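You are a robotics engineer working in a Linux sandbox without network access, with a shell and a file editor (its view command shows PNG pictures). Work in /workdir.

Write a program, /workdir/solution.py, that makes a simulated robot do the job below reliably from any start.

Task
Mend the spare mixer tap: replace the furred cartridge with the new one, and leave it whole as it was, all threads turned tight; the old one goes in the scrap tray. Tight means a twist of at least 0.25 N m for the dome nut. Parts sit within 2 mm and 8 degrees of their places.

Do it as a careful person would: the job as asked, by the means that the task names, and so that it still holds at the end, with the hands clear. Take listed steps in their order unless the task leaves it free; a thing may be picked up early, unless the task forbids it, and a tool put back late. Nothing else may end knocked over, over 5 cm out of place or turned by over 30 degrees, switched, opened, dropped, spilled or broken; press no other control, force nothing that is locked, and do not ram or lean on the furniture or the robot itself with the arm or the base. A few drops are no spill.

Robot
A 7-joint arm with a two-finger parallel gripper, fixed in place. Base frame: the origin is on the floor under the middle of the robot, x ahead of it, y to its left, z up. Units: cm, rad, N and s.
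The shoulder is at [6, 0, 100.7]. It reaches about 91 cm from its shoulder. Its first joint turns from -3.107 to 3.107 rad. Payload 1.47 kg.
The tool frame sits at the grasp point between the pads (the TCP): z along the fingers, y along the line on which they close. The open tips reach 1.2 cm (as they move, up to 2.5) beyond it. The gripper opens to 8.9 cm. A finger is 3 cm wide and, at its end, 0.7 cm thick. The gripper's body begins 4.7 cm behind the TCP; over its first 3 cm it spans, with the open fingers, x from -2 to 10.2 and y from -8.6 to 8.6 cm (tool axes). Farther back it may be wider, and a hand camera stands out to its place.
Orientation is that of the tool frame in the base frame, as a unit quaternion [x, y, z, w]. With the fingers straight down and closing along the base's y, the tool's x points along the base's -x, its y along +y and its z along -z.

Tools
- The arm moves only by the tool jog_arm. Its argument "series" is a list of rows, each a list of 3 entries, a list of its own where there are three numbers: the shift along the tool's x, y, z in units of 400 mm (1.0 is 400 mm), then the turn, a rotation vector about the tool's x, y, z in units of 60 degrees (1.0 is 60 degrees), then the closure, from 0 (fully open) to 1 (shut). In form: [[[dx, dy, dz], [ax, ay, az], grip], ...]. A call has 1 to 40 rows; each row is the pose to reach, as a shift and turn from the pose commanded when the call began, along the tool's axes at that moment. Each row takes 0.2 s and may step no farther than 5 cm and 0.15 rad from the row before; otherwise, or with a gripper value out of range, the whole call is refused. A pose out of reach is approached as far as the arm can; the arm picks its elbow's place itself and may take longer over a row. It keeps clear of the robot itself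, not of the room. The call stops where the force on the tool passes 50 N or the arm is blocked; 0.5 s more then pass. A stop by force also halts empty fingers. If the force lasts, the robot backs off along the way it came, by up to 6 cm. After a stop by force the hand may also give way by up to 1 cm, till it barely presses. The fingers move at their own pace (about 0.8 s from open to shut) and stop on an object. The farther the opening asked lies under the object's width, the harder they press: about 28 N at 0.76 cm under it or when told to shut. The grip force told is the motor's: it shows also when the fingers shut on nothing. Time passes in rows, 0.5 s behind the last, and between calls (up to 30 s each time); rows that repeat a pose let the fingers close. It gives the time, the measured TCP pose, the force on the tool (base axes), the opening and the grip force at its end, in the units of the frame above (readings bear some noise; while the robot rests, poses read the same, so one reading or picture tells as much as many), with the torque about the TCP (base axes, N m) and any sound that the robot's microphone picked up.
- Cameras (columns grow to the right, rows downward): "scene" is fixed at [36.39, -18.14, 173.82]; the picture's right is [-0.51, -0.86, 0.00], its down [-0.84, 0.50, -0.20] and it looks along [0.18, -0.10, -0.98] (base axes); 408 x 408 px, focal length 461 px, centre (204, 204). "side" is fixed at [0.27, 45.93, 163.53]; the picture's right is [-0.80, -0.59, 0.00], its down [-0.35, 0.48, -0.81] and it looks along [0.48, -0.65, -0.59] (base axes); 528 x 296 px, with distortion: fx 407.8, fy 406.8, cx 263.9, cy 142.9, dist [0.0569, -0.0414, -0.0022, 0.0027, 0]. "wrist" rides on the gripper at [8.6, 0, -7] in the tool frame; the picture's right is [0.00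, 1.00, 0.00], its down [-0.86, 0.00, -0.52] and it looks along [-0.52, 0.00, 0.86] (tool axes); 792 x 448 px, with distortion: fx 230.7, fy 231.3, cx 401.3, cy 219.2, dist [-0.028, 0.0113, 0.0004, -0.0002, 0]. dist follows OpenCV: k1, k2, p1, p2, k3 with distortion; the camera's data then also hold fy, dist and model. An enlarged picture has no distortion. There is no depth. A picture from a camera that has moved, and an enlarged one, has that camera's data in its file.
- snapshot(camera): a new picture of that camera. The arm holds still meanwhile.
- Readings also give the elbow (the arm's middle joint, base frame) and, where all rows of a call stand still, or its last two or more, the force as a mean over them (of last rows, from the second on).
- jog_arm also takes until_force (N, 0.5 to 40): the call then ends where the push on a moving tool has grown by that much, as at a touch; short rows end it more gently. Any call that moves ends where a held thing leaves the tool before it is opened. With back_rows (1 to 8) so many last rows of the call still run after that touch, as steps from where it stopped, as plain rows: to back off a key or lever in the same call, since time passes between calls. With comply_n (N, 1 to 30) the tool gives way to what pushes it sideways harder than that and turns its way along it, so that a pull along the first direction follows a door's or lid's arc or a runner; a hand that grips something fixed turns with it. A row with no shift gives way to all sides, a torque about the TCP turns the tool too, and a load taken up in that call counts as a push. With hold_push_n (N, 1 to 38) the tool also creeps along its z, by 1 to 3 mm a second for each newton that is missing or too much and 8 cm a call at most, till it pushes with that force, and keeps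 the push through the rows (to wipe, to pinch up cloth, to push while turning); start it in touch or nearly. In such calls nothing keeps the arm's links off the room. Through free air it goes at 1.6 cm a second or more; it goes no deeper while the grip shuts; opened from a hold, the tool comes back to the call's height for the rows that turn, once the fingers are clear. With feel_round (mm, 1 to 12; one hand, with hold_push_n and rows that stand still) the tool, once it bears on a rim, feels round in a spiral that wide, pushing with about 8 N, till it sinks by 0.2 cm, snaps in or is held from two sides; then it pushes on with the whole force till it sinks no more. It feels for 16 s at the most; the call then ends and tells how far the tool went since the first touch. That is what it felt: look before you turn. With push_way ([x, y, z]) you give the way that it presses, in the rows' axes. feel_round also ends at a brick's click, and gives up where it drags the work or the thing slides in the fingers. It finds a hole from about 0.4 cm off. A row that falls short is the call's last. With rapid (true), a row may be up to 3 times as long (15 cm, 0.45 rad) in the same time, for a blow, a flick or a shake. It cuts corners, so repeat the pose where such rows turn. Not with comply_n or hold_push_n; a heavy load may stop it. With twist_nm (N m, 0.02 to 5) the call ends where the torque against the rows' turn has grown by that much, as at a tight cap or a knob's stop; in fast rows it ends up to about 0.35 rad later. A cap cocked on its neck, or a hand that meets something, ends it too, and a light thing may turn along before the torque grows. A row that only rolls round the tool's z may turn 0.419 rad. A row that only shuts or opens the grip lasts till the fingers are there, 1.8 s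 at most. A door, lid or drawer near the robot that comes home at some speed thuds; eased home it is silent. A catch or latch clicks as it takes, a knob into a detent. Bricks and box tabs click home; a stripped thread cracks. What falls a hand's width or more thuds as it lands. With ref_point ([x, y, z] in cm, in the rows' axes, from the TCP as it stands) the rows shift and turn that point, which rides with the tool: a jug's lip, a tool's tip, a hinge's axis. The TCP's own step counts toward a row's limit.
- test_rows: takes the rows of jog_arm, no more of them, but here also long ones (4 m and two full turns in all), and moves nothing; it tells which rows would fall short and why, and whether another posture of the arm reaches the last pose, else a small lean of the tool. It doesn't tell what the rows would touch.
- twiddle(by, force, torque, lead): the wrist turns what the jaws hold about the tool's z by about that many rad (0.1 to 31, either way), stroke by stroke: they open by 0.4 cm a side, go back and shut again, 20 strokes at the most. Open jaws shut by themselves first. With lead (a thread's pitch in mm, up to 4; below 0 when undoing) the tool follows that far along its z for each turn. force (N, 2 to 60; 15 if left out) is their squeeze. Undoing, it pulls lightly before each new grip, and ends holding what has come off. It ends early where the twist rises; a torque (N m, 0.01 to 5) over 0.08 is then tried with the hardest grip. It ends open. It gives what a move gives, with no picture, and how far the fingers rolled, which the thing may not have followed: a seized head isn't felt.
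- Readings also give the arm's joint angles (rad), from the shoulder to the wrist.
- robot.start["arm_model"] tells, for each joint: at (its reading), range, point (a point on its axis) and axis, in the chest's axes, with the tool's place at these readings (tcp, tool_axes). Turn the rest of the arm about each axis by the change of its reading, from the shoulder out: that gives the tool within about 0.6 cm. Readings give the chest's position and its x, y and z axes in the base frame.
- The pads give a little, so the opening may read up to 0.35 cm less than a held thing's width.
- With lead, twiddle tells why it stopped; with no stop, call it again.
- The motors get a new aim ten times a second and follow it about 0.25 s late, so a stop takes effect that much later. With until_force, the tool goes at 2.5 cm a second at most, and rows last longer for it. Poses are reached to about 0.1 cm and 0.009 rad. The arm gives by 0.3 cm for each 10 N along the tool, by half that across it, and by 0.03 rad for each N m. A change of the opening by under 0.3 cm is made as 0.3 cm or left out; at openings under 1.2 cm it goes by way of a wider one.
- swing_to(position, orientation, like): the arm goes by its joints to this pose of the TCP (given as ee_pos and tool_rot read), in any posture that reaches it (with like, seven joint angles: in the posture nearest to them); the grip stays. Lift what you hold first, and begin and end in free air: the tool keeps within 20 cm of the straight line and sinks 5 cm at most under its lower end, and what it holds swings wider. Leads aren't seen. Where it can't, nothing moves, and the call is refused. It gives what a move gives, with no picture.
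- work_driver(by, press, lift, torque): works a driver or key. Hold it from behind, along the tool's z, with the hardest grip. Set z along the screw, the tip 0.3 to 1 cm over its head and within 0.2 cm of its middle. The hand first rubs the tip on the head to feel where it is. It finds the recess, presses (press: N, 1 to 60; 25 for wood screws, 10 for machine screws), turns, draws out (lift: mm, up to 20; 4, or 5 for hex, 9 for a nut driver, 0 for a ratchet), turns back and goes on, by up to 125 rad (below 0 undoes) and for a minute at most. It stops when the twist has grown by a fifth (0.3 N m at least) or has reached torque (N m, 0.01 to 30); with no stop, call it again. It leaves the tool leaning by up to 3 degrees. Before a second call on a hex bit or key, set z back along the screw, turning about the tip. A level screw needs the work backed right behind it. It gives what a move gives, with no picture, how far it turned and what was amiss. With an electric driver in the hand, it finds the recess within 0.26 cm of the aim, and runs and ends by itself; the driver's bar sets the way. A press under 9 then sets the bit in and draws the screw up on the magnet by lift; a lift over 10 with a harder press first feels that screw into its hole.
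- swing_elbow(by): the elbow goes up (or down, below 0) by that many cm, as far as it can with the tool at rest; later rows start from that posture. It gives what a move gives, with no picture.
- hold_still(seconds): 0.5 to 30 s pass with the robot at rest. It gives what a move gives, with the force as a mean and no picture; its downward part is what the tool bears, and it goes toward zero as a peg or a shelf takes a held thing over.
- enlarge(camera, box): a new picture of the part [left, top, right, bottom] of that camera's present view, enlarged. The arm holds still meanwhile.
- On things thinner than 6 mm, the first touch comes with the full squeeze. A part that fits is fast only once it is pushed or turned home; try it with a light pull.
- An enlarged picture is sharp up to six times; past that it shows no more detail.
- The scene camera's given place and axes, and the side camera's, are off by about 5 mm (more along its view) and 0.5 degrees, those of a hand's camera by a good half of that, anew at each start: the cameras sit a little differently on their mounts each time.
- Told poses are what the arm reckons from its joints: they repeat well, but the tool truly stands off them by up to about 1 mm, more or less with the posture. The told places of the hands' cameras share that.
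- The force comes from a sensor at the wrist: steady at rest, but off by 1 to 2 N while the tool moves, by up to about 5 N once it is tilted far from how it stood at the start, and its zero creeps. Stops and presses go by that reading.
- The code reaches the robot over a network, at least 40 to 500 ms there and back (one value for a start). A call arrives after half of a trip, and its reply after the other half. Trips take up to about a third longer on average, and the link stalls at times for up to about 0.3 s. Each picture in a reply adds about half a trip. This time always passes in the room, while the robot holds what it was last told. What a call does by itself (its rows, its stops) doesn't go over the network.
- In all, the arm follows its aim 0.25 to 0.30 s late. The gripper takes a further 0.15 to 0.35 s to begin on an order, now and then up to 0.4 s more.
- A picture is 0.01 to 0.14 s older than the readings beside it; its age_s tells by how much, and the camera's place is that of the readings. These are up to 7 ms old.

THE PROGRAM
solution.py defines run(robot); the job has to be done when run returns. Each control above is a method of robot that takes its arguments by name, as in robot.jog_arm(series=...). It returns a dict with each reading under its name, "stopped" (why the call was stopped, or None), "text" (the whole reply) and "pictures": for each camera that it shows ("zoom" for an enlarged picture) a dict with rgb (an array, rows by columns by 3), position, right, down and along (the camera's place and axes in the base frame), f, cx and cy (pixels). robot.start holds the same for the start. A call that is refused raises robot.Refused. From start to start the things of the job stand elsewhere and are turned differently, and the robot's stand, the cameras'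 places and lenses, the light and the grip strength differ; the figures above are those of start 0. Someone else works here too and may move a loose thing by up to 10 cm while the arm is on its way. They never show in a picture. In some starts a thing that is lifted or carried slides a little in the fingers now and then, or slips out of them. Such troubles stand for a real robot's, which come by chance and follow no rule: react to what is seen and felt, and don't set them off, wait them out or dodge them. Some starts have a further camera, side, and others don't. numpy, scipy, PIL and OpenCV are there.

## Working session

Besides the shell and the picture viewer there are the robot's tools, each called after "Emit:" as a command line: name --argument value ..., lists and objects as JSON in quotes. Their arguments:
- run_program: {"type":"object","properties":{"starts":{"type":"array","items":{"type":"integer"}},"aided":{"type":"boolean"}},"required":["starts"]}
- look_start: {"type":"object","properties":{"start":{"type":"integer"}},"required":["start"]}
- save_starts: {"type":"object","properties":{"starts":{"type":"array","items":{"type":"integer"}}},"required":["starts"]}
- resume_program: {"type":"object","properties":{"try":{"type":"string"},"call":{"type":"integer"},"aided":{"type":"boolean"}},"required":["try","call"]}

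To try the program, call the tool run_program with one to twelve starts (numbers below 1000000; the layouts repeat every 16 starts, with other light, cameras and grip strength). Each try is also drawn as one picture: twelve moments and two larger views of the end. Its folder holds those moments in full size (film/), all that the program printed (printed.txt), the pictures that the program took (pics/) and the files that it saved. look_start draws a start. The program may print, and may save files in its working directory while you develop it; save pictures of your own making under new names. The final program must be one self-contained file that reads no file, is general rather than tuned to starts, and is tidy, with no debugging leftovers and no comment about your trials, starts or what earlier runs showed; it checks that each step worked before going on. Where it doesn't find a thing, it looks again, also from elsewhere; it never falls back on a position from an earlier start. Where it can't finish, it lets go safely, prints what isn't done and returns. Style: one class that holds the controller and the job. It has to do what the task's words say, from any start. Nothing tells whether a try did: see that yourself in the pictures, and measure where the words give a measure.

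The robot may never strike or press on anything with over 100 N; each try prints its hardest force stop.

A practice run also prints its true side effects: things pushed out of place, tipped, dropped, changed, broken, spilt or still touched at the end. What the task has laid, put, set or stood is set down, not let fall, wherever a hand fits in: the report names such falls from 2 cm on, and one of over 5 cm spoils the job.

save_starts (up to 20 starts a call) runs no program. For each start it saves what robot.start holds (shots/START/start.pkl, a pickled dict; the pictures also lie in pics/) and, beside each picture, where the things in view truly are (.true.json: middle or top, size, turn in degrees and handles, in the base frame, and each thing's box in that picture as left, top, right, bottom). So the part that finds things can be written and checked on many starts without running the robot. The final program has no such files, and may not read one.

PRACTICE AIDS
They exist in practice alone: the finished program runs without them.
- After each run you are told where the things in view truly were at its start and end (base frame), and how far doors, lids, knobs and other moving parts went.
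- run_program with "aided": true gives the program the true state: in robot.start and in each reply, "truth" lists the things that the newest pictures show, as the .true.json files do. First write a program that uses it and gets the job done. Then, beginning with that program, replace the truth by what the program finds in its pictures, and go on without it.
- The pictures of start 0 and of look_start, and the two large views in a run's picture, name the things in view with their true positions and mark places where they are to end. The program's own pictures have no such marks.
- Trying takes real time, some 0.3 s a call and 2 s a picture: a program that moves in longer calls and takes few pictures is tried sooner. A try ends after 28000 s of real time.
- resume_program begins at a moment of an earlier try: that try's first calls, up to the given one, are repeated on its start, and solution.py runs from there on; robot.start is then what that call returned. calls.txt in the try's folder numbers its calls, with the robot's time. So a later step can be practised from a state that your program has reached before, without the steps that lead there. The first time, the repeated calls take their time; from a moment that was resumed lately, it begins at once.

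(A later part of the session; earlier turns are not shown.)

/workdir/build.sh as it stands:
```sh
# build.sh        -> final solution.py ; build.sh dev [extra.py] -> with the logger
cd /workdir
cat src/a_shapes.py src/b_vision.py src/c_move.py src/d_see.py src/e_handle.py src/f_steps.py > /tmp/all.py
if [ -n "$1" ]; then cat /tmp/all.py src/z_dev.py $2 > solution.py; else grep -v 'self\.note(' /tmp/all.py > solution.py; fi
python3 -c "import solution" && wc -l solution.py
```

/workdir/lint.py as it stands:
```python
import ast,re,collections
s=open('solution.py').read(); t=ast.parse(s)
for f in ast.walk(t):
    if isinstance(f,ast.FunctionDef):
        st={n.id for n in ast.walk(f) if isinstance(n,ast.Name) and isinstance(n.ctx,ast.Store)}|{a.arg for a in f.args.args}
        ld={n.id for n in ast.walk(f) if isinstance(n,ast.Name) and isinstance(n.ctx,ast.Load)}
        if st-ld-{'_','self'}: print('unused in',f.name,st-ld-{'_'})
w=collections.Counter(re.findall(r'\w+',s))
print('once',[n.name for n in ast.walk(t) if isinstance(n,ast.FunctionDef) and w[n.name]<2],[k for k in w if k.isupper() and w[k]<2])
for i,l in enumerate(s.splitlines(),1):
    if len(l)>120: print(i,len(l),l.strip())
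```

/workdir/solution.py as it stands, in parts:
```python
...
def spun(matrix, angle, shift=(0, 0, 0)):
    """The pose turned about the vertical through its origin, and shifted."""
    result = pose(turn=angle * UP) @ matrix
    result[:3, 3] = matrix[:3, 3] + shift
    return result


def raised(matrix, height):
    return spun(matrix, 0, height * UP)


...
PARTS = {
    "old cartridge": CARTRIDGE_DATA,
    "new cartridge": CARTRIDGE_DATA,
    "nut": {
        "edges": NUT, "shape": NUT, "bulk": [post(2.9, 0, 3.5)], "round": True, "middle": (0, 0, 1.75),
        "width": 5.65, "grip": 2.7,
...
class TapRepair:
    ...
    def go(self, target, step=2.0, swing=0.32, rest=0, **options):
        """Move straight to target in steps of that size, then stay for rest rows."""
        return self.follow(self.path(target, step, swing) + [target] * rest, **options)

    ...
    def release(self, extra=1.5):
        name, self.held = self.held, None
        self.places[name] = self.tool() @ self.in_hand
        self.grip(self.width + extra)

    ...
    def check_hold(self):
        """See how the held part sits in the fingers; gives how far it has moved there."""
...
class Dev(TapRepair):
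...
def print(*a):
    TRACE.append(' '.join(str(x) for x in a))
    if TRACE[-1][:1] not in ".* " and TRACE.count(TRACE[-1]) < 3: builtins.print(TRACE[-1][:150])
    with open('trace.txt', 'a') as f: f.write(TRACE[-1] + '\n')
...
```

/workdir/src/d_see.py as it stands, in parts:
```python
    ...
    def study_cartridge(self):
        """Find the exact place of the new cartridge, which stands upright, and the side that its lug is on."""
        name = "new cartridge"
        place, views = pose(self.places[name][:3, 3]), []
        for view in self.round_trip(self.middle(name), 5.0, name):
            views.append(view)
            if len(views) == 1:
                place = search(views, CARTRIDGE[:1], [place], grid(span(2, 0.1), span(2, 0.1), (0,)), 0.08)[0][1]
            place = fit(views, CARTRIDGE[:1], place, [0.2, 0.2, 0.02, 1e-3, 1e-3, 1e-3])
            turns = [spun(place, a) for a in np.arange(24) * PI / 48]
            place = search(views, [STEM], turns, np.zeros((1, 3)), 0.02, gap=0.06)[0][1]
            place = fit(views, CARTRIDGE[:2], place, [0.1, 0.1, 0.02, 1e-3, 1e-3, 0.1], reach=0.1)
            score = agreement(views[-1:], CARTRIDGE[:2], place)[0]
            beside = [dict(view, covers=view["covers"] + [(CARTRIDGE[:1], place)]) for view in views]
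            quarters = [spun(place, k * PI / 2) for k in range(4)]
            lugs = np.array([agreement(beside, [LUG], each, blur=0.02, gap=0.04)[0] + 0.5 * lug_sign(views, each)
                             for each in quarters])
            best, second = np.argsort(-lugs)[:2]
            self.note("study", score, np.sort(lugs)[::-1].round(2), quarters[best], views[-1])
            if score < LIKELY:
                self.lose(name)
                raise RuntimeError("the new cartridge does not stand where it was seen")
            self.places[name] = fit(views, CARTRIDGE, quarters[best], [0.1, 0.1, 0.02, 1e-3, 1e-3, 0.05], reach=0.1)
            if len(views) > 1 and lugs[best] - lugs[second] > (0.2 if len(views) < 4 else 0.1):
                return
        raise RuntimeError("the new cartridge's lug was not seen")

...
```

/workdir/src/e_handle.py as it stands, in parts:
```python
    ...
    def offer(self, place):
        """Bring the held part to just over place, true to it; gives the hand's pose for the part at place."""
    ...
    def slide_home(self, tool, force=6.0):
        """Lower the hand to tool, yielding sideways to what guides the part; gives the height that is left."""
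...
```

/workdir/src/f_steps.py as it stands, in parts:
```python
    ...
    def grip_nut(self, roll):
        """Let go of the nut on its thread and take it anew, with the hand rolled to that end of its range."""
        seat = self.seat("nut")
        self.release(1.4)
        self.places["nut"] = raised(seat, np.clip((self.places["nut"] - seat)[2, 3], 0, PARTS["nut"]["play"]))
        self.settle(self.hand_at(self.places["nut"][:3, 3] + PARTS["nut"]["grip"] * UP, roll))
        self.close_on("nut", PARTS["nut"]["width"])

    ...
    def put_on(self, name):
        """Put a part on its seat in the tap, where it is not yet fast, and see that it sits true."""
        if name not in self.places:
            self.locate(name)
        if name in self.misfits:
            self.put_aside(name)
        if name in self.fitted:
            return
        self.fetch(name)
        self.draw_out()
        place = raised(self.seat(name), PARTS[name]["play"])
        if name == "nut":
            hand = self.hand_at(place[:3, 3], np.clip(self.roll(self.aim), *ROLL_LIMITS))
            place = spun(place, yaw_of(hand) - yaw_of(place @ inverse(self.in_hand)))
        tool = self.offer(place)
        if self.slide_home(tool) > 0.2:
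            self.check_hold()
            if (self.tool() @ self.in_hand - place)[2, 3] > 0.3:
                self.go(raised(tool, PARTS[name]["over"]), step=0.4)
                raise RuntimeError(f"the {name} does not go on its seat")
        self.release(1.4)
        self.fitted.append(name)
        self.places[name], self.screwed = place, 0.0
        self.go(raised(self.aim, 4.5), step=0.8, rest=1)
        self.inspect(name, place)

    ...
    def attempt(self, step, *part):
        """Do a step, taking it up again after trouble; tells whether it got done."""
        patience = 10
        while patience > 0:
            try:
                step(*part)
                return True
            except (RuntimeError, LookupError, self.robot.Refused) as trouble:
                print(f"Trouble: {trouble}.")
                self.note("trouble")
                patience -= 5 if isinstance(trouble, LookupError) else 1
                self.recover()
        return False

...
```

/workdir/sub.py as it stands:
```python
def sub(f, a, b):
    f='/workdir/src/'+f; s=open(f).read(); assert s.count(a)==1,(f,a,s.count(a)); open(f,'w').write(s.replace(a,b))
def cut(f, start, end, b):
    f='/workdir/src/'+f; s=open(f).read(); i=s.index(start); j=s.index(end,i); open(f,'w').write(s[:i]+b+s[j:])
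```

```bash
cd /workdir; n=$(grep -n "takes a twist" runs/019_start31/trace.txt | cut -d: -f1); tail -n +$n runs/019_start31/trace.txt | grep -v '^  ' | sed -n '4,48p' | cut -c1-185; grep -h "hold lever\|slipped in\|examine\|hold old" runs/019_start30/trace.txt | cut -c1-200
```

```text
. 238 screw_on t504.6 p[68.52, -13.47, 93.1] h147.0 tl0 F[0.0, 0.7, -0.8] Tz0.0 w7.13 f0.1 q7 0.48  
* 239 measure nut 0.48 <[68.53, -13.38, 84.43] yaw -85.8 tilt 0.0> ERR [0.03, 0.12, 0.08] yaw -127.8 truetilt 0
. 240 grip<take<fetch t506.7 p[68.51, -13.48, 93.07] h147.0 tl0 F[-0.13, 0.7, -0.57] Tz0.0 w6.24 f0.2 q7 0.48  
. 241 rise<travel<take t508.2 p[68.5, -13.47, 99.99] h147.0 tl0 F[0.0, 0.8, -0.9] Tz0.0 w6.24 f0.0 q7 0.46  
. 242 swing<travel<take t509.7 p[66.75, 0.69, 100.08] h179.8 tl0 F[-0.8, 0.9, -0.5] Tz0.01 w6.24 f0.0 q7 0.02  
. 243 travel<take<fetch t516.6 p[66.67, 0.76, 81.7] h179.7 tl0 F[-0.31, 0.93, -0.61] Tz0.01 w6.24 f0.2 q7 0.01  
* 244 measure lever 0.55 <[66.68, 0.67, 74.04] yaw -0.3 tilt 0.0> ERR [-0.02, 0.05, 0.05] yaw -0.3 truetilt 0
. 245 settle<take<fetch t518.3 p[66.67, 0.76, 81.7] h179.7 tl0 F[-0.4, 0.7, -0.7] Tz0.01 w6.24 f0.1 q7 0.01  
. 246 settle<take<fetch t519.4 p[66.68, 0.63, 81.68] h179.7 tl0 F[-0.3, 0.7, -0.5] Tz0.01 w6.24 f0.1 q7 0.01  
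. 247 settle<take<fetch t520.5 p[66.69, 0.67, 81.7] h179.8 tl0 F[-0.2, 0.8, -0.4] Tz0.01 w6.24 f0.1 q7 0.02  
. 248 take<fetch<put_on t523.6 p[66.69, 0.69, 76.71] h179.8 tl0 F[-0.2, 0.6, -0.6] Tz0.0 w6.24 f0.1 q7 0.02  
. 249 settle<take<fetch t524.7 p[66.68, 0.69, 76.72] h179.8 tl0 F[-0.2, 0.74, -0.46] Tz0.0 w6.24 f0.1 q7 0.02  
. 250 grip<close_on<take t526.7 p[66.69, 0.74, 76.74] h179.8 tl0 F[-0.48, 0.9, 0.89] Tz0.01 w4.37 f27.8 q7 0.01  
. 251 draw_out<put_on<press_on t528.4 p[66.62, 0.7, 78.21] h179.8 tl0 F[-0.3, 0.4, -2.0] Tz0.0 w4.37 f27.9 q7 0.01  
* 252 hold lever [0.53 0.53] <[66.64, 0.79, 75.53] yaw -1.0 tilt 0.2> <[0.03, 0.16, 0.01] yaw -0.7 tilt 0.3> ERR [0.03, 0.13, 0.03] yaw -0.0 truetilt 0
. 253 travel<offer<_askew t537.8 p[68.36, -13.5, 94.26] h93.9 tl1 F[-0.51, 0.66, -1.59] Tz0.0 w4.37 f27.9 q7 1.19  
. 254 settle<offer<_askew t538.9 p[68.38, -13.48, 93.71] h93.9 tl1 F[-0.3, 1.0, -1.7] Tz0.0 w4.37 f27.9 q7 1.19  
. 255 settle<offer<_askew t540.0 p[68.48, -13.4, 93.94] h93.9 tl0 F[-0.4, 0.6, -1.7] Tz0.01 w4.37 f28.3 q7 1.19  
* 256 hold lever [0.56 0.56] <[68.53, -13.32, 91.24] yaw -87.3 tilt 0.2> <[-0.09, -0.04, -0.02] yaw -0.4 tilt 0.3> ERR [-0.0, 0.18, 0.04] yaw -0.3 truetilt 0
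. 257 settle<offer<_askew t542.9 p[68.5, -13.41, 93.45] h93.9 tl0 F[-0.2, 0.8, -1.7] Tz0.0 w4.37 f27.4 q7 1.19  
. 258 slide_home<put_on<press_on t545.4 p[68.53, -13.45, 92.11] h93.9 tl0 F[-0.3, 0.7, -0.2] Tz-0.01 w4.37 f27.8 q7 1.19 stopped in row 9: the force on the tool changed by as much as wa
* 258 slide 1.09 [-0.1, -0.1, 1.5]
. 259 slide_home<put_on<press_on t546.8 p[68.53, -13.45, 92.11] h93.9 tl0 F[-0.56, 0.87, 1.47] Tz-0.02 w4.37 f27.6 q7 1.19  
. 260 slide_home<put_on<press_on t548.1 p[68.52, -13.45, 92.11] h93.9 tl1 F[0.4, 0.6, 0.6] Tz-0.01 w4.37 f28.5 q7 1.19 stopped in row 3: the force on the tool changed by as much as was 
* 260 slide 1.09 [0.6, -0.2, 2.3]
* 261 hold lever [0.56 0.56] <[68.54, -13.4, 89.42] yaw -87.3 tilt 0.3> <[0.01, -0.02, 0.01] yaw 0.0 tilt 0.1> ERR [0.02, 0.11, 0.03] yaw -0.3 truetilt 0
. 262 put_on<press_on t551.7 p[68.51, -13.55, 93.83] h94.4 tl0 F[-0.2, 0.6, -1.8] Tz0.0 w4.37 f27.8 q7 1.18  
Trouble: the lever does not go on its seat.
RuntimeError: the lever does not go on its seat

* 263 notice [] <[58.56, -35.48, 74.07] yaw 89.6 tilt 0.0> <[68.55, -13.39, 83.07] yaw -90.4 tilt 0.0>
* 264 park <[-11.88, -1.99, 0.0] yaw 93.4 tilt 0.1>
. 265 travel<set_down<park t558.9 p[66.58, -1.57, 82.24] h-175.6 tl0 F[-0.42, 0.89, -1.85] Tz0.01 w4.37 f27.5 q7 -0.11  
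. 266 set_down<park<let_go t560.0 p[66.61, -1.55, 81.78] h-175.6 tl0 F[-0.3, 0.6, -1.6] Tz0.01 w4.37 f27.8 q7 -0.11  
. 267 set_down<park<let_go t565.3 p[66.62, -1.49, 76.76] h-175.8 tl0 F[-0.5, 0.7, -0.8] Tz0.0 w4.37 f27.8 q7 -0.11 stopped in row 24: the force on the tool changed by as much as was ask
* 267 set_down True -2.51
. 268 grip<release<set_down t566.8 p[66.62, -1.49, 76.76] h-175.8 tl0 F[-0.25, 0.88, -0.93] Tz0.01 w5.59 f0.2 q7 -0.11  
. 269 set_down<park<let_go t569.1 p[66.56, -1.6, 81.75] h-175.8 tl0 F[-0.3, 0.9, -0.5] Tz0.0 w5.59 f0.0 q7 -0.11  
. 270 recover t570.6 p[66.57, -1.56, 84.8] h-175.8 tl0 F[-0.3, 0.9, -0.3] Tz0.0 w5.59 f0.1 q7 -0.11  
. 271 rise<recover t572.9 p[66.55, -1.62, 100.05] h-175.8 tl0 F[0.2, 0.6, -1.0] Tz0.0 w5.59 f0.2 q7 -0.11  
. 273 travel<overviews<spots t577.6 p[68.59, -1.31, 100.07] h-45.9 tl0 F[-0.16, 0.73, -0.64] Tz0.01 w5.59 f0.1 q7 -2.26  
. 274 grip<overviews<spots t579.0 p[68.59, -1.31, 100.07] h-46.0 tl0 F[-0.27, 0.76, -0.59] Tz0.01 w8.88 f0.0 q7 -2.26  
. 277 travel<overviews<spots t582.9 p[68.56, -1.36, 100.1] h-136.2 tl0 F[-0.38, 0.49, -0.79] Tz0.0 w8.88 f0.0 q7 -0.76  
. 280 travel<overviews<spots t586.7 p[68.56, -1.3, 100.08] h133.9 tl0 F[-0.44, 1.06, -0.82] Tz0.0 w8.88 f0.1 q7 0.74  
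. 283 travel<overviews<spots t590.6 p[68.59, -1.33, 100.06] h44.0 tl0 F[-0.44, 0.78, -0.63] Tz0.0 w8.88 f0.1 q7 2.24  
* 41 hold lever [0.59 0.59] <[63.54, -13.4, 90.94] yaw -89.9 tilt 0.1> <[-0.05, -0.03, -0.05] yaw 0.1 tilt 0.2> ERR [-0.05, 0.1, -0.06] yaw 0.1 truetilt 0
* 45 hold lever [0.57 0.57] <[73.53, -3.52, 76.96] yaw -90.2 tilt 0.1> <[0.0, 0.02, 0.01] yaw -0.3 tilt 0.1> ERR [-0.09, 0.08, -0.15] yaw -0.2 truetilt 0
* 111 hold old cartridge [0.48 0.49] <[63.45, -13.49, 87.06] yaw -90.1 tilt 1.0> <[0.09, -0.03, -0.08] yaw -0.1 tilt 0.9> ERR [0.01, -0.05, -0.14] yaw -0.1 truetilt 0
Trouble: the old cartridge slipped in the fingers.
    raise RuntimeError(f"the {self.held} slipped in the fingers")
RuntimeError: the old cartridge slipped in the fingers
. 135 grip<round_trip<examine t262.4 p[53.54, -23.47, 99.94] h-71.4 tl0 F[0.05, -0.03, 0.23] Tz-0.01 w5.99 f0.0 q7 -2.32  
. 137 travel<round_trip<examine t268.6 p[55.52, -22.4, 84.41] h-69.5 tl0 F[-0.16, -0.23, 0.12] Tz-0.01 w5.99 f0.1 q7 -2.25  
. 140 travel<round_trip<examine t272.5 p[55.56, -22.45, 84.43] h-159.4 tl0 F[0.05, -0.03, 0.0] Tz0.0 w5.99 f0.1 q7 -0.78  
. 143 travel<round_trip<examine t276.2 p[55.51, -22.4, 84.47] h110.7 tl0 F[-0.04, 0.0, 0.1] Tz-0.01 w5.99 f0.0 q7 0.71  
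. 146 travel<round_trip<examine t279.9 p[55.52, -22.41, 84.44] h20.7 tl0 F[0.06, -0.09, -0.01] Tz0.0 w5.99 f0.1 q7 2.18  
* 147 examine old cartridge 0.52 0.0 0.07 <[55.17, -22.67, 73.89] yaw 6.9 tilt 0.3> [55.51, -22.45, 73.95] ERR [-0.02, 0.09, -0.11] yaw -11.1 truetilt 0
* 163 hold old cartridge [0.46 0.46] <[55.22, -22.68, 75.43] yaw 17.8 tilt 0.2> <[0.0, 0.07, 0.02] yaw 0.1 tilt 0.2> ERR [0.08, 0.08, -0.07] yaw -0.2 truetilt 0
* 165 hold old cartridge [0.47 0.47] <[53.5, -35.57, 77.32] yaw -11.8 tilt 0.3> <[-0.04, -0.08, -0.0] yaw -0.1 tilt 0.1> ERR [0.07, 0.0, -0.07] yaw -0.8 truetilt 0
* 280 hold lever [0.54 0.54] <[73.57, -3.51, 75.36] yaw -89.6 tilt 0.2> <[-0.01, -0.02, 0.05] yaw 0.2 tilt 0.1> ERR [-0.01, 0.08, -0.05] yaw 0.4 truetilt 0
* 284 hold lever [0.58 0.59] <[63.48, -13.47, 91.14] yaw -90.2 tilt 0.2> <[-0.01, -0.03, -0.0] yaw -0.2 tilt 0.2> ERR [-0.03, 0.12, -0.07] yaw -0.2 truetilt 0
```

```bash
cd /workdir && python3 - <<'E'
from sub import *
cut('f_steps.py','''        tool = self.offer(place)
''','''        self.release(1.4)
        self.fitted.append(name)''','''        if not any(self.lower_on(spun(place, turn)) for turn in (0, -0.06, 0.06)):
            raise RuntimeError(f"the {name} does not go on its seat")
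''')
s=open('src/e_handle.py').read().rstrip('\n')+'''

    def lower_on(self, place):
        """Lower the held part on to its seat at place, or draw it back if it jams; tells whether it sits there."""
        tool = self.offer(place)
        if self.slide_home(tool) > 0.2:
            self.check_hold()
            if (self.tool() @ self.in_hand - place)[2, 3] > 0.3:
                self.go(raised(tool, PARTS[self.held]["over"]), step=0.4)
                return False
        return True

'''
open('src/e_handle.py','w').write(s)
E
cat > askew.py <<'E'

_offer = Dev.offer
def _askew(self, place):
    if self.held == 'lever': place = spun(place, 0.06 if self.tap[0, 3] > 65 else -0.055)
    if self.held == 'new cartridge' and self.tap[0, 3] > 65: place = spun(place, -0.04)
    return _offer(self, place)
Dev.offer = _askew
E
sh build.sh dev askew.py; grep -n -B3 -A2 "# The steps" solution.py
```

```text
1636 solution.py
1329-                return False
1330-        return True
1331-
1332:    # The steps of the job
1333-
1334-    def pull_lever(self):
```

Emit:
run_program --starts '[31,22]' --aided true

```text
start 31: the program ran to its end; ended at 550 s after 275 calls; force stops 0; side effects: none; picture: runs/020_start31/film.png
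truly, at the start (base frame, cm): new cartridge middle [77.4, -5.7, 77.4], turned 161.0 degrees; dome nut middle [68.5, -13.5, 86.1], turned -90.0 degrees; tap lever middle [68.5, -17.2, 89.9], turned -90.0 degrees; mixer scrap top [58.5, -35.5, 74.4], turned -90.0 degrees; scrap tray middle [58.5, -35.5, 75.2], turned -90.0 degrees
truly, at the end (base frame, cm): new cartridge middle [68.4, -13.5, 86.4], turned -93.0 degrees; dome nut middle [68.5, -13.5, 86.1], turned 46.0 degrees; tap lever middle [68.5, -17.2, 89.9], turned -90.0 degrees; furred cartridge middle [58.6, -35.6, 77.8], turned -30.0 degrees; mixer scrap top [58.5, -35.5, 74.4], turned -90.0 degrees; scrap tray middle [58.5, -35.5, 75.2], turned -90.0 degrees; leaflet middle [100.2, -19.3, 87.3], turned -102.0 degrees
truly, parts that move: green gift box right inner wall turns from 90 (shut) to 0 (open) degrees: 0 at the start, 0 to 0 on the way, 0 at the end
The nut takes a twist of 0.41 N m.
The tap is mended.
cpu 55

start 22: the program ran to its end; ended at 848 s after 430 calls; force stops 0; side effects: none; picture: runs/020_start22/film.png
truly, at the start (base frame, cm): new cartridge middle [55.9, -6.9, 77.4], turned 17.0 degrees; dome nut middle [58.5, -18.5, 86.1], turned -90.0 degrees; tap lever middle [58.5, -22.2, 89.9], turned -90.0 degrees; mixer scrap top [48.5, -40.5, 74.4], turned -90.0 degrees
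truly, at the end (base frame, cm): new cartridge middle [58.3, -18.5, 86.4], turned -91.0 degrees; dome nut middle [58.5, -18.5, 86.1], turned 44.0 degrees; tap lever middle [58.5, -22.2, 89.9], turned -90.0 degrees; furred cartridge middle [48.4, -40.6, 77.8], turned -30.0 degrees; mixer scrap top [48.5, -40.5, 74.4], turned -90.0 degrees; leaflet middle [80.2, -33.4, 87.3], turned -82.0 degrees; scrap tray middle [48.5, -40.5, 75.2], turned -90.0 degrees
truly, parts that move: green gift box right inner wall turns from 90 (shut) to 0 (open) degrees: 0 at the start, 0 to 0 on the way, 0 at the end; green gift box right wall top turns from 90 (shut) to 0 (open) degrees: 0 at the start, 0 to 0 on the way, 0 at the end
The nut takes a twist of 0.50 N m.
Trouble: the lever slipped out of the fingers.
The tap is mended.
cpu 131
```

```bash
cd /workdir; for s in 31 22; do echo == $s; n=$(grep -n "takes a twist" runs/020_start$s/trace.txt | cut -d: -f1); tail -n +$n runs/020_start$s/trace.txt | grep "^\* [0-9]* \(slide\|pressed\|measure lever\|examine\|regrip\)\|straighten t\|^\. [0-9]* straighten" | cut -c1-150; done; sh build.sh dev
```

```text
== 31
* 224 measure lever 0.58 <[66.59, 0.62, 74.01] yaw -0.3 tilt 0.0> ERR [0.09, 0.1, 0.01] yaw -0.3 truetilt 0
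* 237 slide 1.08 [0.0, 0.3, 1.3]
* 239 slide 1.08 [0.4, -0.1, 2.3]
* 248 slide -0.06 [0.0, 0.2, 0.8]
* 251 measure lever 0.57 <[68.53, -13.39, 88.24] yaw -90.2 tilt 0.0> ERR [0.02, 0.12, 0.04] yaw -0.2 truetilt 0
* 252 measure lever 0.58 <[68.53, -13.38, 88.25] yaw -90.2 tilt 0.0> ERR [0.01, 0.12, 0.05] yaw -0.2 truetilt 0
* 270 pressed -0.0 [-2.6, 0.83, 18.74] snap
* 273 measure lever 0.59 <[68.56, -13.37, 88.12] yaw -90.2 tilt 0.0> ERR [0.05, 0.13, 0.02] yaw -0.2 truetilt 0
== 22
* 226 measure lever 0.64 <[64.38, 1.46, 73.92] yaw -90.3 tilt 0.0> ERR [-0.14, -0.04, -0.08] yaw -0.3 truetilt 0
* 266 examine lever 0.61 0.0 0.12 <[55.59, -9.25, 76.7] yaw 170.1 tilt 175.2> [57.1, -9.56, 73.97] ERR [-0.13, -0.11, -0.08] yaw -179.9 truetilt 176
* 266 regrip lever <[55.59, -9.25, 76.7] yaw 170.1 tilt 175.2> <[55.67, -8.26, 77.84] yaw -99.9 tilt 145.3> 4.4 [-0.15, -0.99, 0.0]
* 271 measure lever 0.61 <[55.6, -9.33, 76.78] yaw 170.3 tilt 175.2> ERR [-0.12, -0.17, -0.0] yaw -179.7 truetilt 176
* 316 examine lever 0.54 0.01 0.07 <[57.94, -1.76, 76.1] yaw 32.9 tilt 89.6> [59.39, -1.49, 73.97] ERR [-0.06, -0.08, -0.03] yaw 86.9 truetilt 89
* 316 regrip lever <[57.94, -1.76, 76.1] yaw 32.9 tilt 89.6> <[59.21, -1.25, 78.27] yaw 125.8 tilt 171.4> 2.7 [0.0, -0.64, 0.77]
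* 322 measure lever 0.56 <[57.91, -1.78, 76.08] yaw 33.4 tilt 89.6> ERR [-0.08, -0.07, -0.06] yaw 87.4 truetilt 89
* 366 examine lever 0.6 0.0 0.02 <[55.52, -0.72, 73.96] yaw -41.5 tilt 0.1> [57.81, -2.79, 73.97] ERR [-0.11, -0.07, -0.04] yaw -0.5 truetilt 0
* 370 measure lever 0.52 <[55.49, -0.7, 73.94] yaw -41.6 tilt 0.0> ERR [-0.14, -0.06, -0.06] yaw -0.6 truetilt 0
* 387 slide 0.95 [-0.2, 0.3, -0.2]
* 389 slide -0.07 [-2.4, 0.7, 0.6]
* 392 measure lever 0.61 <[58.41, -18.57, 88.14] yaw -93.3 tilt 0.0> ERR [-0.11, -0.06, -0.06] yaw -0.3 truetilt 0
* 393 measure lever 0.6 <[58.41, -18.57, 88.14] yaw -93.4 tilt 0.0> ERR [-0.1, -0.06, -0.06] yaw -0.4 truetilt 0
. 400 take<fetch<straighten t803.3 p[58.4, -18.54, 90.78] h86.9 tl0 F[0.1, 0.3, -0.2] Tz-0.01 w6.21 f0.1 q7 1.19  
. 403 straighten<press_on t808.7 p[58.42, -18.54, 90.8] h89.8 tl0 F[0.34, 0.17, -0.28] Tz-0.01 w4.35 f27.4 q7 1.14  
. 404 grip<release<straighten t810.1 p[58.42, -18.54, 90.8] h89.8 tl0 F[0.22, 0.02, -0.29] Tz0.0 w5.79 f0.1 q7 1.14  
. 405 straighten<press_on t812.2 p[58.41, -18.57, 95.31] h89.8 tl0 F[0.0, 0.1, -0.3] Tz-0.01 w5.79 f0.1 q7 1.16  
* 425 pressed 0.01 [-3.53, 1.96, 29.11] snap
* 428 measure lever 0.63 <[58.41, -18.5, 88.02] yaw -89.9 tilt 0.0> ERR [-0.09, -0.0, -0.08] yaw 0.1 truetilt 0
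1629 solution.py
```

Emit:
run_program --starts '[1040,2081,3122,4163,5204,6245,7286,8327,9368,10409,11450,12491]'

```text
start 1040: the program ran to its end; ended at 696 s after 369 calls; force stops 0; side effects: none; picture: runs/021_start1040/film.png
truly, at the start (base frame, cm): new cartridge middle [52.5, -14.9, 77.4], turned 164.0 degrees; dome nut middle [68.5, -23.5, 86.1], turned -90.0 degrees; tap lever middle [68.5, -27.2, 89.9], turned -90.0 degrees; mixer scrap top [58.5, -45.5, 74.4], turned -90.0 degrees
truly, at the end (base frame, cm): new cartridge middle [68.3, -23.5, 86.4], turned -90.0 degrees; dome nut middle [68.5, -23.5, 86.1], turned 19.0 degrees; tap lever middle [68.5, -27.2, 89.9], turned -90.0 degrees; furred cartridge middle [58.5, -45.7, 77.8], turned -30.0 degrees; mixer scrap top [58.5, -45.5, 74.4], turned -90.0 degrees; leaflet middle [87.3, -29.3, 87.3], turned -94.0 degrees; scrap tray middle [58.5, -45.5, 75.2], turned -90.0 degrees
Trouble: the new cartridge does not go on its seat.
The nut takes a twist of 0.60 N m.
The tap is mended.
cpu 91

start 2081: the program ran to its end; ended at 530 s after 273 calls; force stops 0; side effects: none; picture: runs/021_start2081/film.png
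truly, at the start (base frame, cm): new cartridge middle [66.4, -23.4, 77.4], turned -30.0 degrees; dome nut middle [58.5, -28.5, 86.1], turned -90.0 degrees; tap lever middle [58.5, -32.2, 89.9], turned -90.0 degrees; mixer scrap top [48.5, -50.5, 74.4], turned -90.0 degrees
truly, at the end (base frame, cm): new cartridge middle [58.4, -28.5, 86.4], turned -89.0 degrees; dome nut middle [58.5, -28.5, 86.1], turned 16.0 degrees; tap lever middle [58.5, -32.2, 89.9], turned -90.0 degrees; furred cartridge middle [48.6, -50.7, 77.8], turned -29.0 degrees; mixer scrap top [48.5, -50.5, 74.4], turned -90.0 degrees; leaflet middle [86.3, -38.7, 87.3], turned -99.0 degrees; scrap tray middle [48.5, -50.5, 75.2], turned -90.0 degrees
truly, parts that move: green gift box right inner wall turns from 90 (shut) to 0 (open) degrees: 0 at the start, 0 to 0 on the way, 0 at the end
The nut takes a twist of 0.64 N m.
The tap is mended.
cpu 46

start 3122: the program ran to its end; ended at 620 s after 327 calls; force stops 0; side effects: none; picture: runs/021_start3122/film.png
truly, at the start (base frame, cm): new cartridge middle [55.0, 34.4, 77.4], turned -158.0 degrees; dome nut middle [43.8, 38.9, 86.1], turned -45.0 degrees; tap lever middle [46.5, 36.3, 89.9], turned -45.0 degrees; mixer scrap top [52.3, 16.3, 74.4], turned -45.0 degrees
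truly, at the end (base frame, cm): new cartridge middle [43.7, 38.8, 86.4], turned -45.0 degrees; dome nut middle [43.8, 38.9, 86.1], turned 71.0 degrees; tap lever middle [46.5, 36.3, 89.9], turned -45.0 degrees; furred cartridge middle [52.6, 16.1, 77.8], turned 15.0 degrees; mixer scrap top [52.3, 16.3, 74.4], turned -45.0 degrees; leaflet middle [69.2, 51.9, 87.3], turned -29.0 degrees; scrap tray middle [52.3, 16.3, 75.2], turned -45.0 degrees
truly, parts that move: green gift box right inner wall turns from 90 (shut) to 0 (open) degrees: 0 at the start, 0 to 0 on the way, 0 at the end
Trouble: the new cartridge does not stand where it was seen.
Trouble: the new cartridge is not where it was.
The nut takes a twist of 0.54 N m.
The tap is mended.
cpu 72

start 4163: the program ran to its end; ended at 603 s after 257 calls; force stops 0; side effects: none; picture: runs/021_start4163/film.png
truly, at the start (base frame, cm): new cartridge middle [62.6, -14.8, 77.4], turned -161.0 degrees; dome nut middle [63.5, -23.5, 86.1], turned -90.0 degrees; tap lever middle [63.5, -27.2, 89.9], turned -90.0 degrees; mixer scrap top [53.5, -45.5, 74.4], turned -90.0 degrees
truly, at the end (base frame, cm): new cartridge middle [63.3, -23.5, 86.4], turned -90.0 degrees; dome nut middle [63.5, -23.5, 86.1], turned 45.0 degrees; tap lever middle [63.5, -27.2, 89.9], turned -90.0 degrees; furred cartridge middle [53.4, -45.6, 77.8], turned -30.0 degrees; mixer scrap top [53.5, -45.5, 74.4], turned -90.0 degrees; leaflet middle [88.4, -28.6, 87.3], turned -70.0 degrees; scrap tray middle [53.5, -45.5, 75.2], turned -90.0 degrees
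truly, parts that move: green gift box right inner wall turns from 90 (shut) to 0 (open) degrees: 0 at the start, 0 to 0 on the way, 0 at the end; green gift box right wall top turns from 90 (shut) to 0 (open) degrees: 0 at the start, 0 to 0 on the way, 0 at the end
The nut takes a twist of 0.49 N m.
The tap is mended.
cpu 50

start 5204: the program ran to its end; ended at 589 s after 262 calls; force stops 0; side effects: none; picture: runs/021_start5204/film.png
truly, at the start (base frame, cm): new cartridge middle [56.8, -15.3, 77.4], turned -9.0 degrees; dome nut middle [68.5, -23.5, 86.1], turned -90.0 degrees; tap lever middle [68.5, -27.2, 89.9], turned -90.0 degrees; mixer scrap top [58.5, -45.5, 74.4], turned -90.0 degrees
truly, at the end (base frame, cm): new cartridge middle [68.3, -23.5, 86.4], turned -90.0 degrees; dome nut middle [68.5, -23.5, 86.1], turned -131.0 degrees; tap lever middle [68.5, -27.2, 89.9], turned -90.0 degrees; furred cartridge middle [58.3, -45.4, 77.8], turned -120.0 degrees; mixer scrap top [58.5, -45.5, 74.4], turned -90.0 degrees; leaflet middle [86.3, -23.3, 87.3], turned -97.0 degrees; scrap tray middle [58.5, -45.5, 75.2], turned -90.0 degrees
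truly, parts that move: green gift box right inner wall turns from 90 (shut) to 0 (open) degrees: 0 at the start, 0 to 0 on the way, 0 at the end
The nut takes a twist of 0.43 N m.
The tap is mended.
cpu 52

start 6245: the program ran to its end; ended at 709 s after 322 calls; force stops 0; side effects: none; picture: runs/021_start6245/film.png
truly, at the start (base frame, cm): new cartridge middle [51.4, 2.2, 77.4], turned -108.0 degrees; dome nut middle [63.5, -13.5, 86.1], turned -90.0 degrees; tap lever middle [63.5, -17.2, 89.9], turned -90.0 degrees; mixer scrap top [53.5, -35.5, 74.4], turned -90.0 degrees; scrap tray middle [53.5, -35.5, 75.2], turned -90.0 degrees
truly, at the end (base frame, cm): new cartridge middle [63.3, -13.5, 86.4], turned -89.0 degrees; dome nut middle [63.5, -13.5, 86.1], turned 35.0 degrees; tap lever middle [63.5, -17.2, 89.9], turned -90.0 degrees; furred cartridge middle [53.5, -35.6, 77.8], turned -30.0 degrees; mixer scrap top [53.5, -35.5, 74.4], turned -90.0 degrees; scrap tray middle [53.5, -35.5, 75.2], turned -90.0 degrees; leaflet middle [95.2, -19.8, 87.3], turned -89.0 degrees
truly, parts that move: green gift box right inner wall turns from 90 (shut) to 0 (open) degrees: 0 at the start, 0 to 0 on the way, 0 at the end
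The nut takes a twist of 0.56 N m.
Trouble: the lever slipped out of the fingers.
The tap is mended.
cpu 92

start 7286: the program ran to its end; ended at 559 s after 276 calls; force stops 0; side effects: none; picture: runs/021_start7286/film.png
truly, at the start (base frame, cm): new cartridge middle [55.9, -6.9, 77.4], turned 17.0 degrees; dome nut middle [58.5, -18.5, 86.1], turned -90.0 degrees; tap lever middle [58.5, -22.2, 89.9], turned -90.0 degrees; mixer scrap top [48.5, -40.5, 74.4], turned -90.0 degrees; candle tin middle [59.5, 29.5, 75.1], turned -90.0 degrees
truly, at the end (base frame, cm): new cartridge middle [58.3, -18.5, 86.4], turned -90.0 degrees; dome nut middle [58.5, -18.5, 86.1], turned 38.0 degrees; tap lever middle [58.5, -22.2, 89.9], turned -90.0 degrees; furred cartridge middle [48.4, -40.6, 77.8], turned -33.0 degrees; mixer scrap top [48.5, -40.5, 74.4], turned -90.0 degrees; leaflet middle [80.2, -33.4, 87.3], turned -82.0 degrees; scrap tray middle [48.5, -40.5, 75.2], turned -90.0 degrees
truly, parts that move: green gift box right inner wall turns from 90 (shut) to 0 (open) degrees: 0 at the start, 0 to 0 on the way, 0 at the end
The nut takes a twist of 0.56 N m.
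The tap is mended.
cpu 46

start 8327: the program ran to its end; ended at 537 s after 269 calls; force stops 0; side effects: none; picture: runs/021_start8327/film.png
truly, at the start (base frame, cm): new cartridge middle [63.6, -6.4, 77.4], turned 72.0 degrees; dome nut middle [63.5, -18.5, 86.1], turned -90.0 degrees; tap lever middle [63.5, -22.2, 89.9], turned -90.0 degrees; mixer scrap top [53.5, -40.5, 74.4], turned -90.0 degrees
truly, at the end (base frame, cm): new cartridge middle [63.4, -18.5, 86.4], turned -90.0 degrees; dome nut middle [63.5, -18.5, 86.1], turned 19.0 degrees; tap lever middle [63.5, -22.2, 89.9], turned -90.0 degrees; furred cartridge middle [53.5, -40.6, 77.8], turned -30.0 degrees; mixer scrap top [53.5, -40.5, 74.4], turned -90.0 degrees; leaflet middle [81.1, -33.6, 87.3], turned -94.0 degrees; scrap tray middle [53.5, -40.5, 75.2], turned -90.0 degrees
truly, parts that move: green gift box right inner wall turns from 90 (shut) to 0 (open) degrees: 0 at the start, 0 to 0 on the way, 0 at the end; green gift box right wall top turns from 90 (shut) to 0 (open) degrees: 0 at the start, 0 to 0 on the way, 0 at the end; green gift box right outer wall turns from 90 (shut) to 0 (open) degrees: -0 at the start, -0 to -0 on the way, -0 at the end; green gift box right back ear turns from 90 (shut) to 0 (open) degrees: 0 at the start, 0 to 0 on the way, 0 at the end
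The nut takes a twist of 0.58 N m.
The tap is mended.
cpu 48

start 9368: the program ran to its end; ended at 662 s after 307 calls; force stops 0; side effects: none; picture: runs/021_start9368/film.png
truly, at the start (base frame, cm): new cartridge middle [60.7, -9.4, 77.4], turned 98.0 degrees; dome nut middle [63.5, -23.5, 86.1], turned -90.0 degrees; tap lever middle [63.5, -27.2, 89.9], turned -90.0 degrees; mixer scrap top [53.5, -45.5, 74.4], turned -90.0 degrees
truly, at the end (base frame, cm): new cartridge middle [63.4, -23.5, 86.4], turned -90.0 degrees; dome nut middle [63.5, -23.5, 86.1], turned 25.0 degrees; tap lever middle [63.5, -27.2, 89.9], turned -90.0 degrees; furred cartridge middle [53.7, -45.6, 77.8], turned 98.0 degrees; mixer scrap top [53.5, -45.5, 74.4], turned -90.0 degrees; leaflet middle [81.3, -37.5, 87.3], turned -96.0 degrees; scrap tray middle [53.5, -45.5, 75.2], turned -90.0 degrees
Trouble: the old cartridge slipped out of the fingers.
The nut takes a twist of 0.41 N m.
The tap is mended.
cpu 63

start 10409: the program ran to its end; ended at 1021 s after 523 calls; force stops 0; side effects: none; picture: runs/021_start10409/film.png
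truly, at the start (base frame, cm): new cartridge middle [52.6, -6.0, 77.4], turned 112.0 degrees; dome nut middle [63.5, -13.5, 86.1], turned -90.0 degrees; tap lever middle [63.5, -17.2, 89.9], turned -90.0 degrees; mixer scrap top [53.5, -35.5, 74.4], turned -90.0 degrees
truly, at the end (base frame, cm): new cartridge middle [63.3, -13.5, 86.4], turned -90.0 degrees; dome nut middle [63.5, -13.5, 86.1], turned 36.0 degrees; tap lever middle [63.5, -17.2, 89.9], turned -90.0 degrees; furred cartridge middle [53.4, -35.5, 77.8], turned -30.0 degrees; mixer scrap top [53.5, -35.5, 74.4], turned -90.0 degrees; scrap tray middle [53.5, -35.5, 75.2], turned -90.0 degrees; leaflet middle [94.9, -7.6, 87.3], turned -100.0 degrees
truly, parts that move: green gift box right inner wall turns from 90 (shut) to 0 (open) degrees: 0 at the start, 0 to 0 on the way, 0 at the end; green gift box right wall top turns from 90 (shut) to 0 (open) degrees: 0 at the start, 0 to 0 on the way, 0 at the end
Trouble: the lever slipped out of the fingers.
Trouble: the new cartridge slipped out of the fingers.
The nut takes a twist of 0.45 N m.
The tap is mended.
cpu 178

start 11450: the program ran to its end; ended at 657 s after 304 calls; force stops 0; side effects: none; picture: runs/021_start11450/film.png
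truly, at the start (base frame, cm): new cartridge middle [60.3, -2.9, 77.4], turned 57.0 degrees; dome nut middle [58.5, -18.5, 86.1], turned -90.0 degrees; tap lever middle [58.5, -22.2, 89.9], turned -90.0 degrees; mixer scrap top [48.5, -40.5, 74.4], turned -90.0 degrees
truly, at the end (base frame, cm): new cartridge middle [58.3, -18.5, 86.4], turned -90.0 degrees; dome nut middle [58.5, -18.5, 86.1], turned 41.0 degrees; tap lever middle [58.5, -22.2, 89.9], turned -90.0 degrees; furred cartridge middle [48.3, -40.6, 77.8], turned -30.0 degrees; mixer scrap top [48.5, -40.5, 74.4], turned -90.0 degrees; leaflet middle [85.3, -12.2, 87.3], turned -105.0 degrees; scrap tray middle [48.5, -40.5, 75.2], turned -90.0 degrees
Trouble: the new cartridge does not stand where it was seen.
The nut takes a twist of 0.47 N m.
The tap is mended.
cpu 58

start 12491: the program ran to its end; ended at 613 s after 303 calls; force stops 0; side effects: none; picture: runs/021_start12491/film.png
truly, at the start (base frame, cm): new cartridge middle [49.2, -6.0, 77.4], turned -55.0 degrees; dome nut middle [58.5, -13.5, 86.1], turned -90.0 degrees; tap lever middle [58.5, -17.2, 89.9], turned -90.0 degrees; mixer scrap top [48.5, -35.5, 74.4], turned -90.0 degrees; scrap tray middle [48.5, -35.5, 75.2], turned -90.0 degrees
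truly, at the end (base frame, cm): new cartridge middle [58.3, -13.5, 86.4], turned -90.0 degrees; dome nut middle [58.5, -13.5, 86.1], turned -37.0 degrees; tap lever middle [58.5, -17.2, 89.9], turned -90.0 degrees; furred cartridge middle [48.8, -35.3, 77.8], turned 60.0 degrees; mixer scrap top [48.5, -35.5, 74.4], turned -90.0 degrees; leaflet middle [85.0, -6.8, 87.3], turned -96.0 degrees; scrap tray middle [48.5, -35.5, 75.2], turned -90.0 degrees
truly, parts that move: green gift box right inner wall turns from 90 (shut) to 0 (open) degrees: 0 at the start, 0 to 0 on the way, 0 at the end
Trouble: the new cartridge does not stand where it was seen.
The nut takes a twist of 0.63 N m.
The tap is mended.
cpu 56
```

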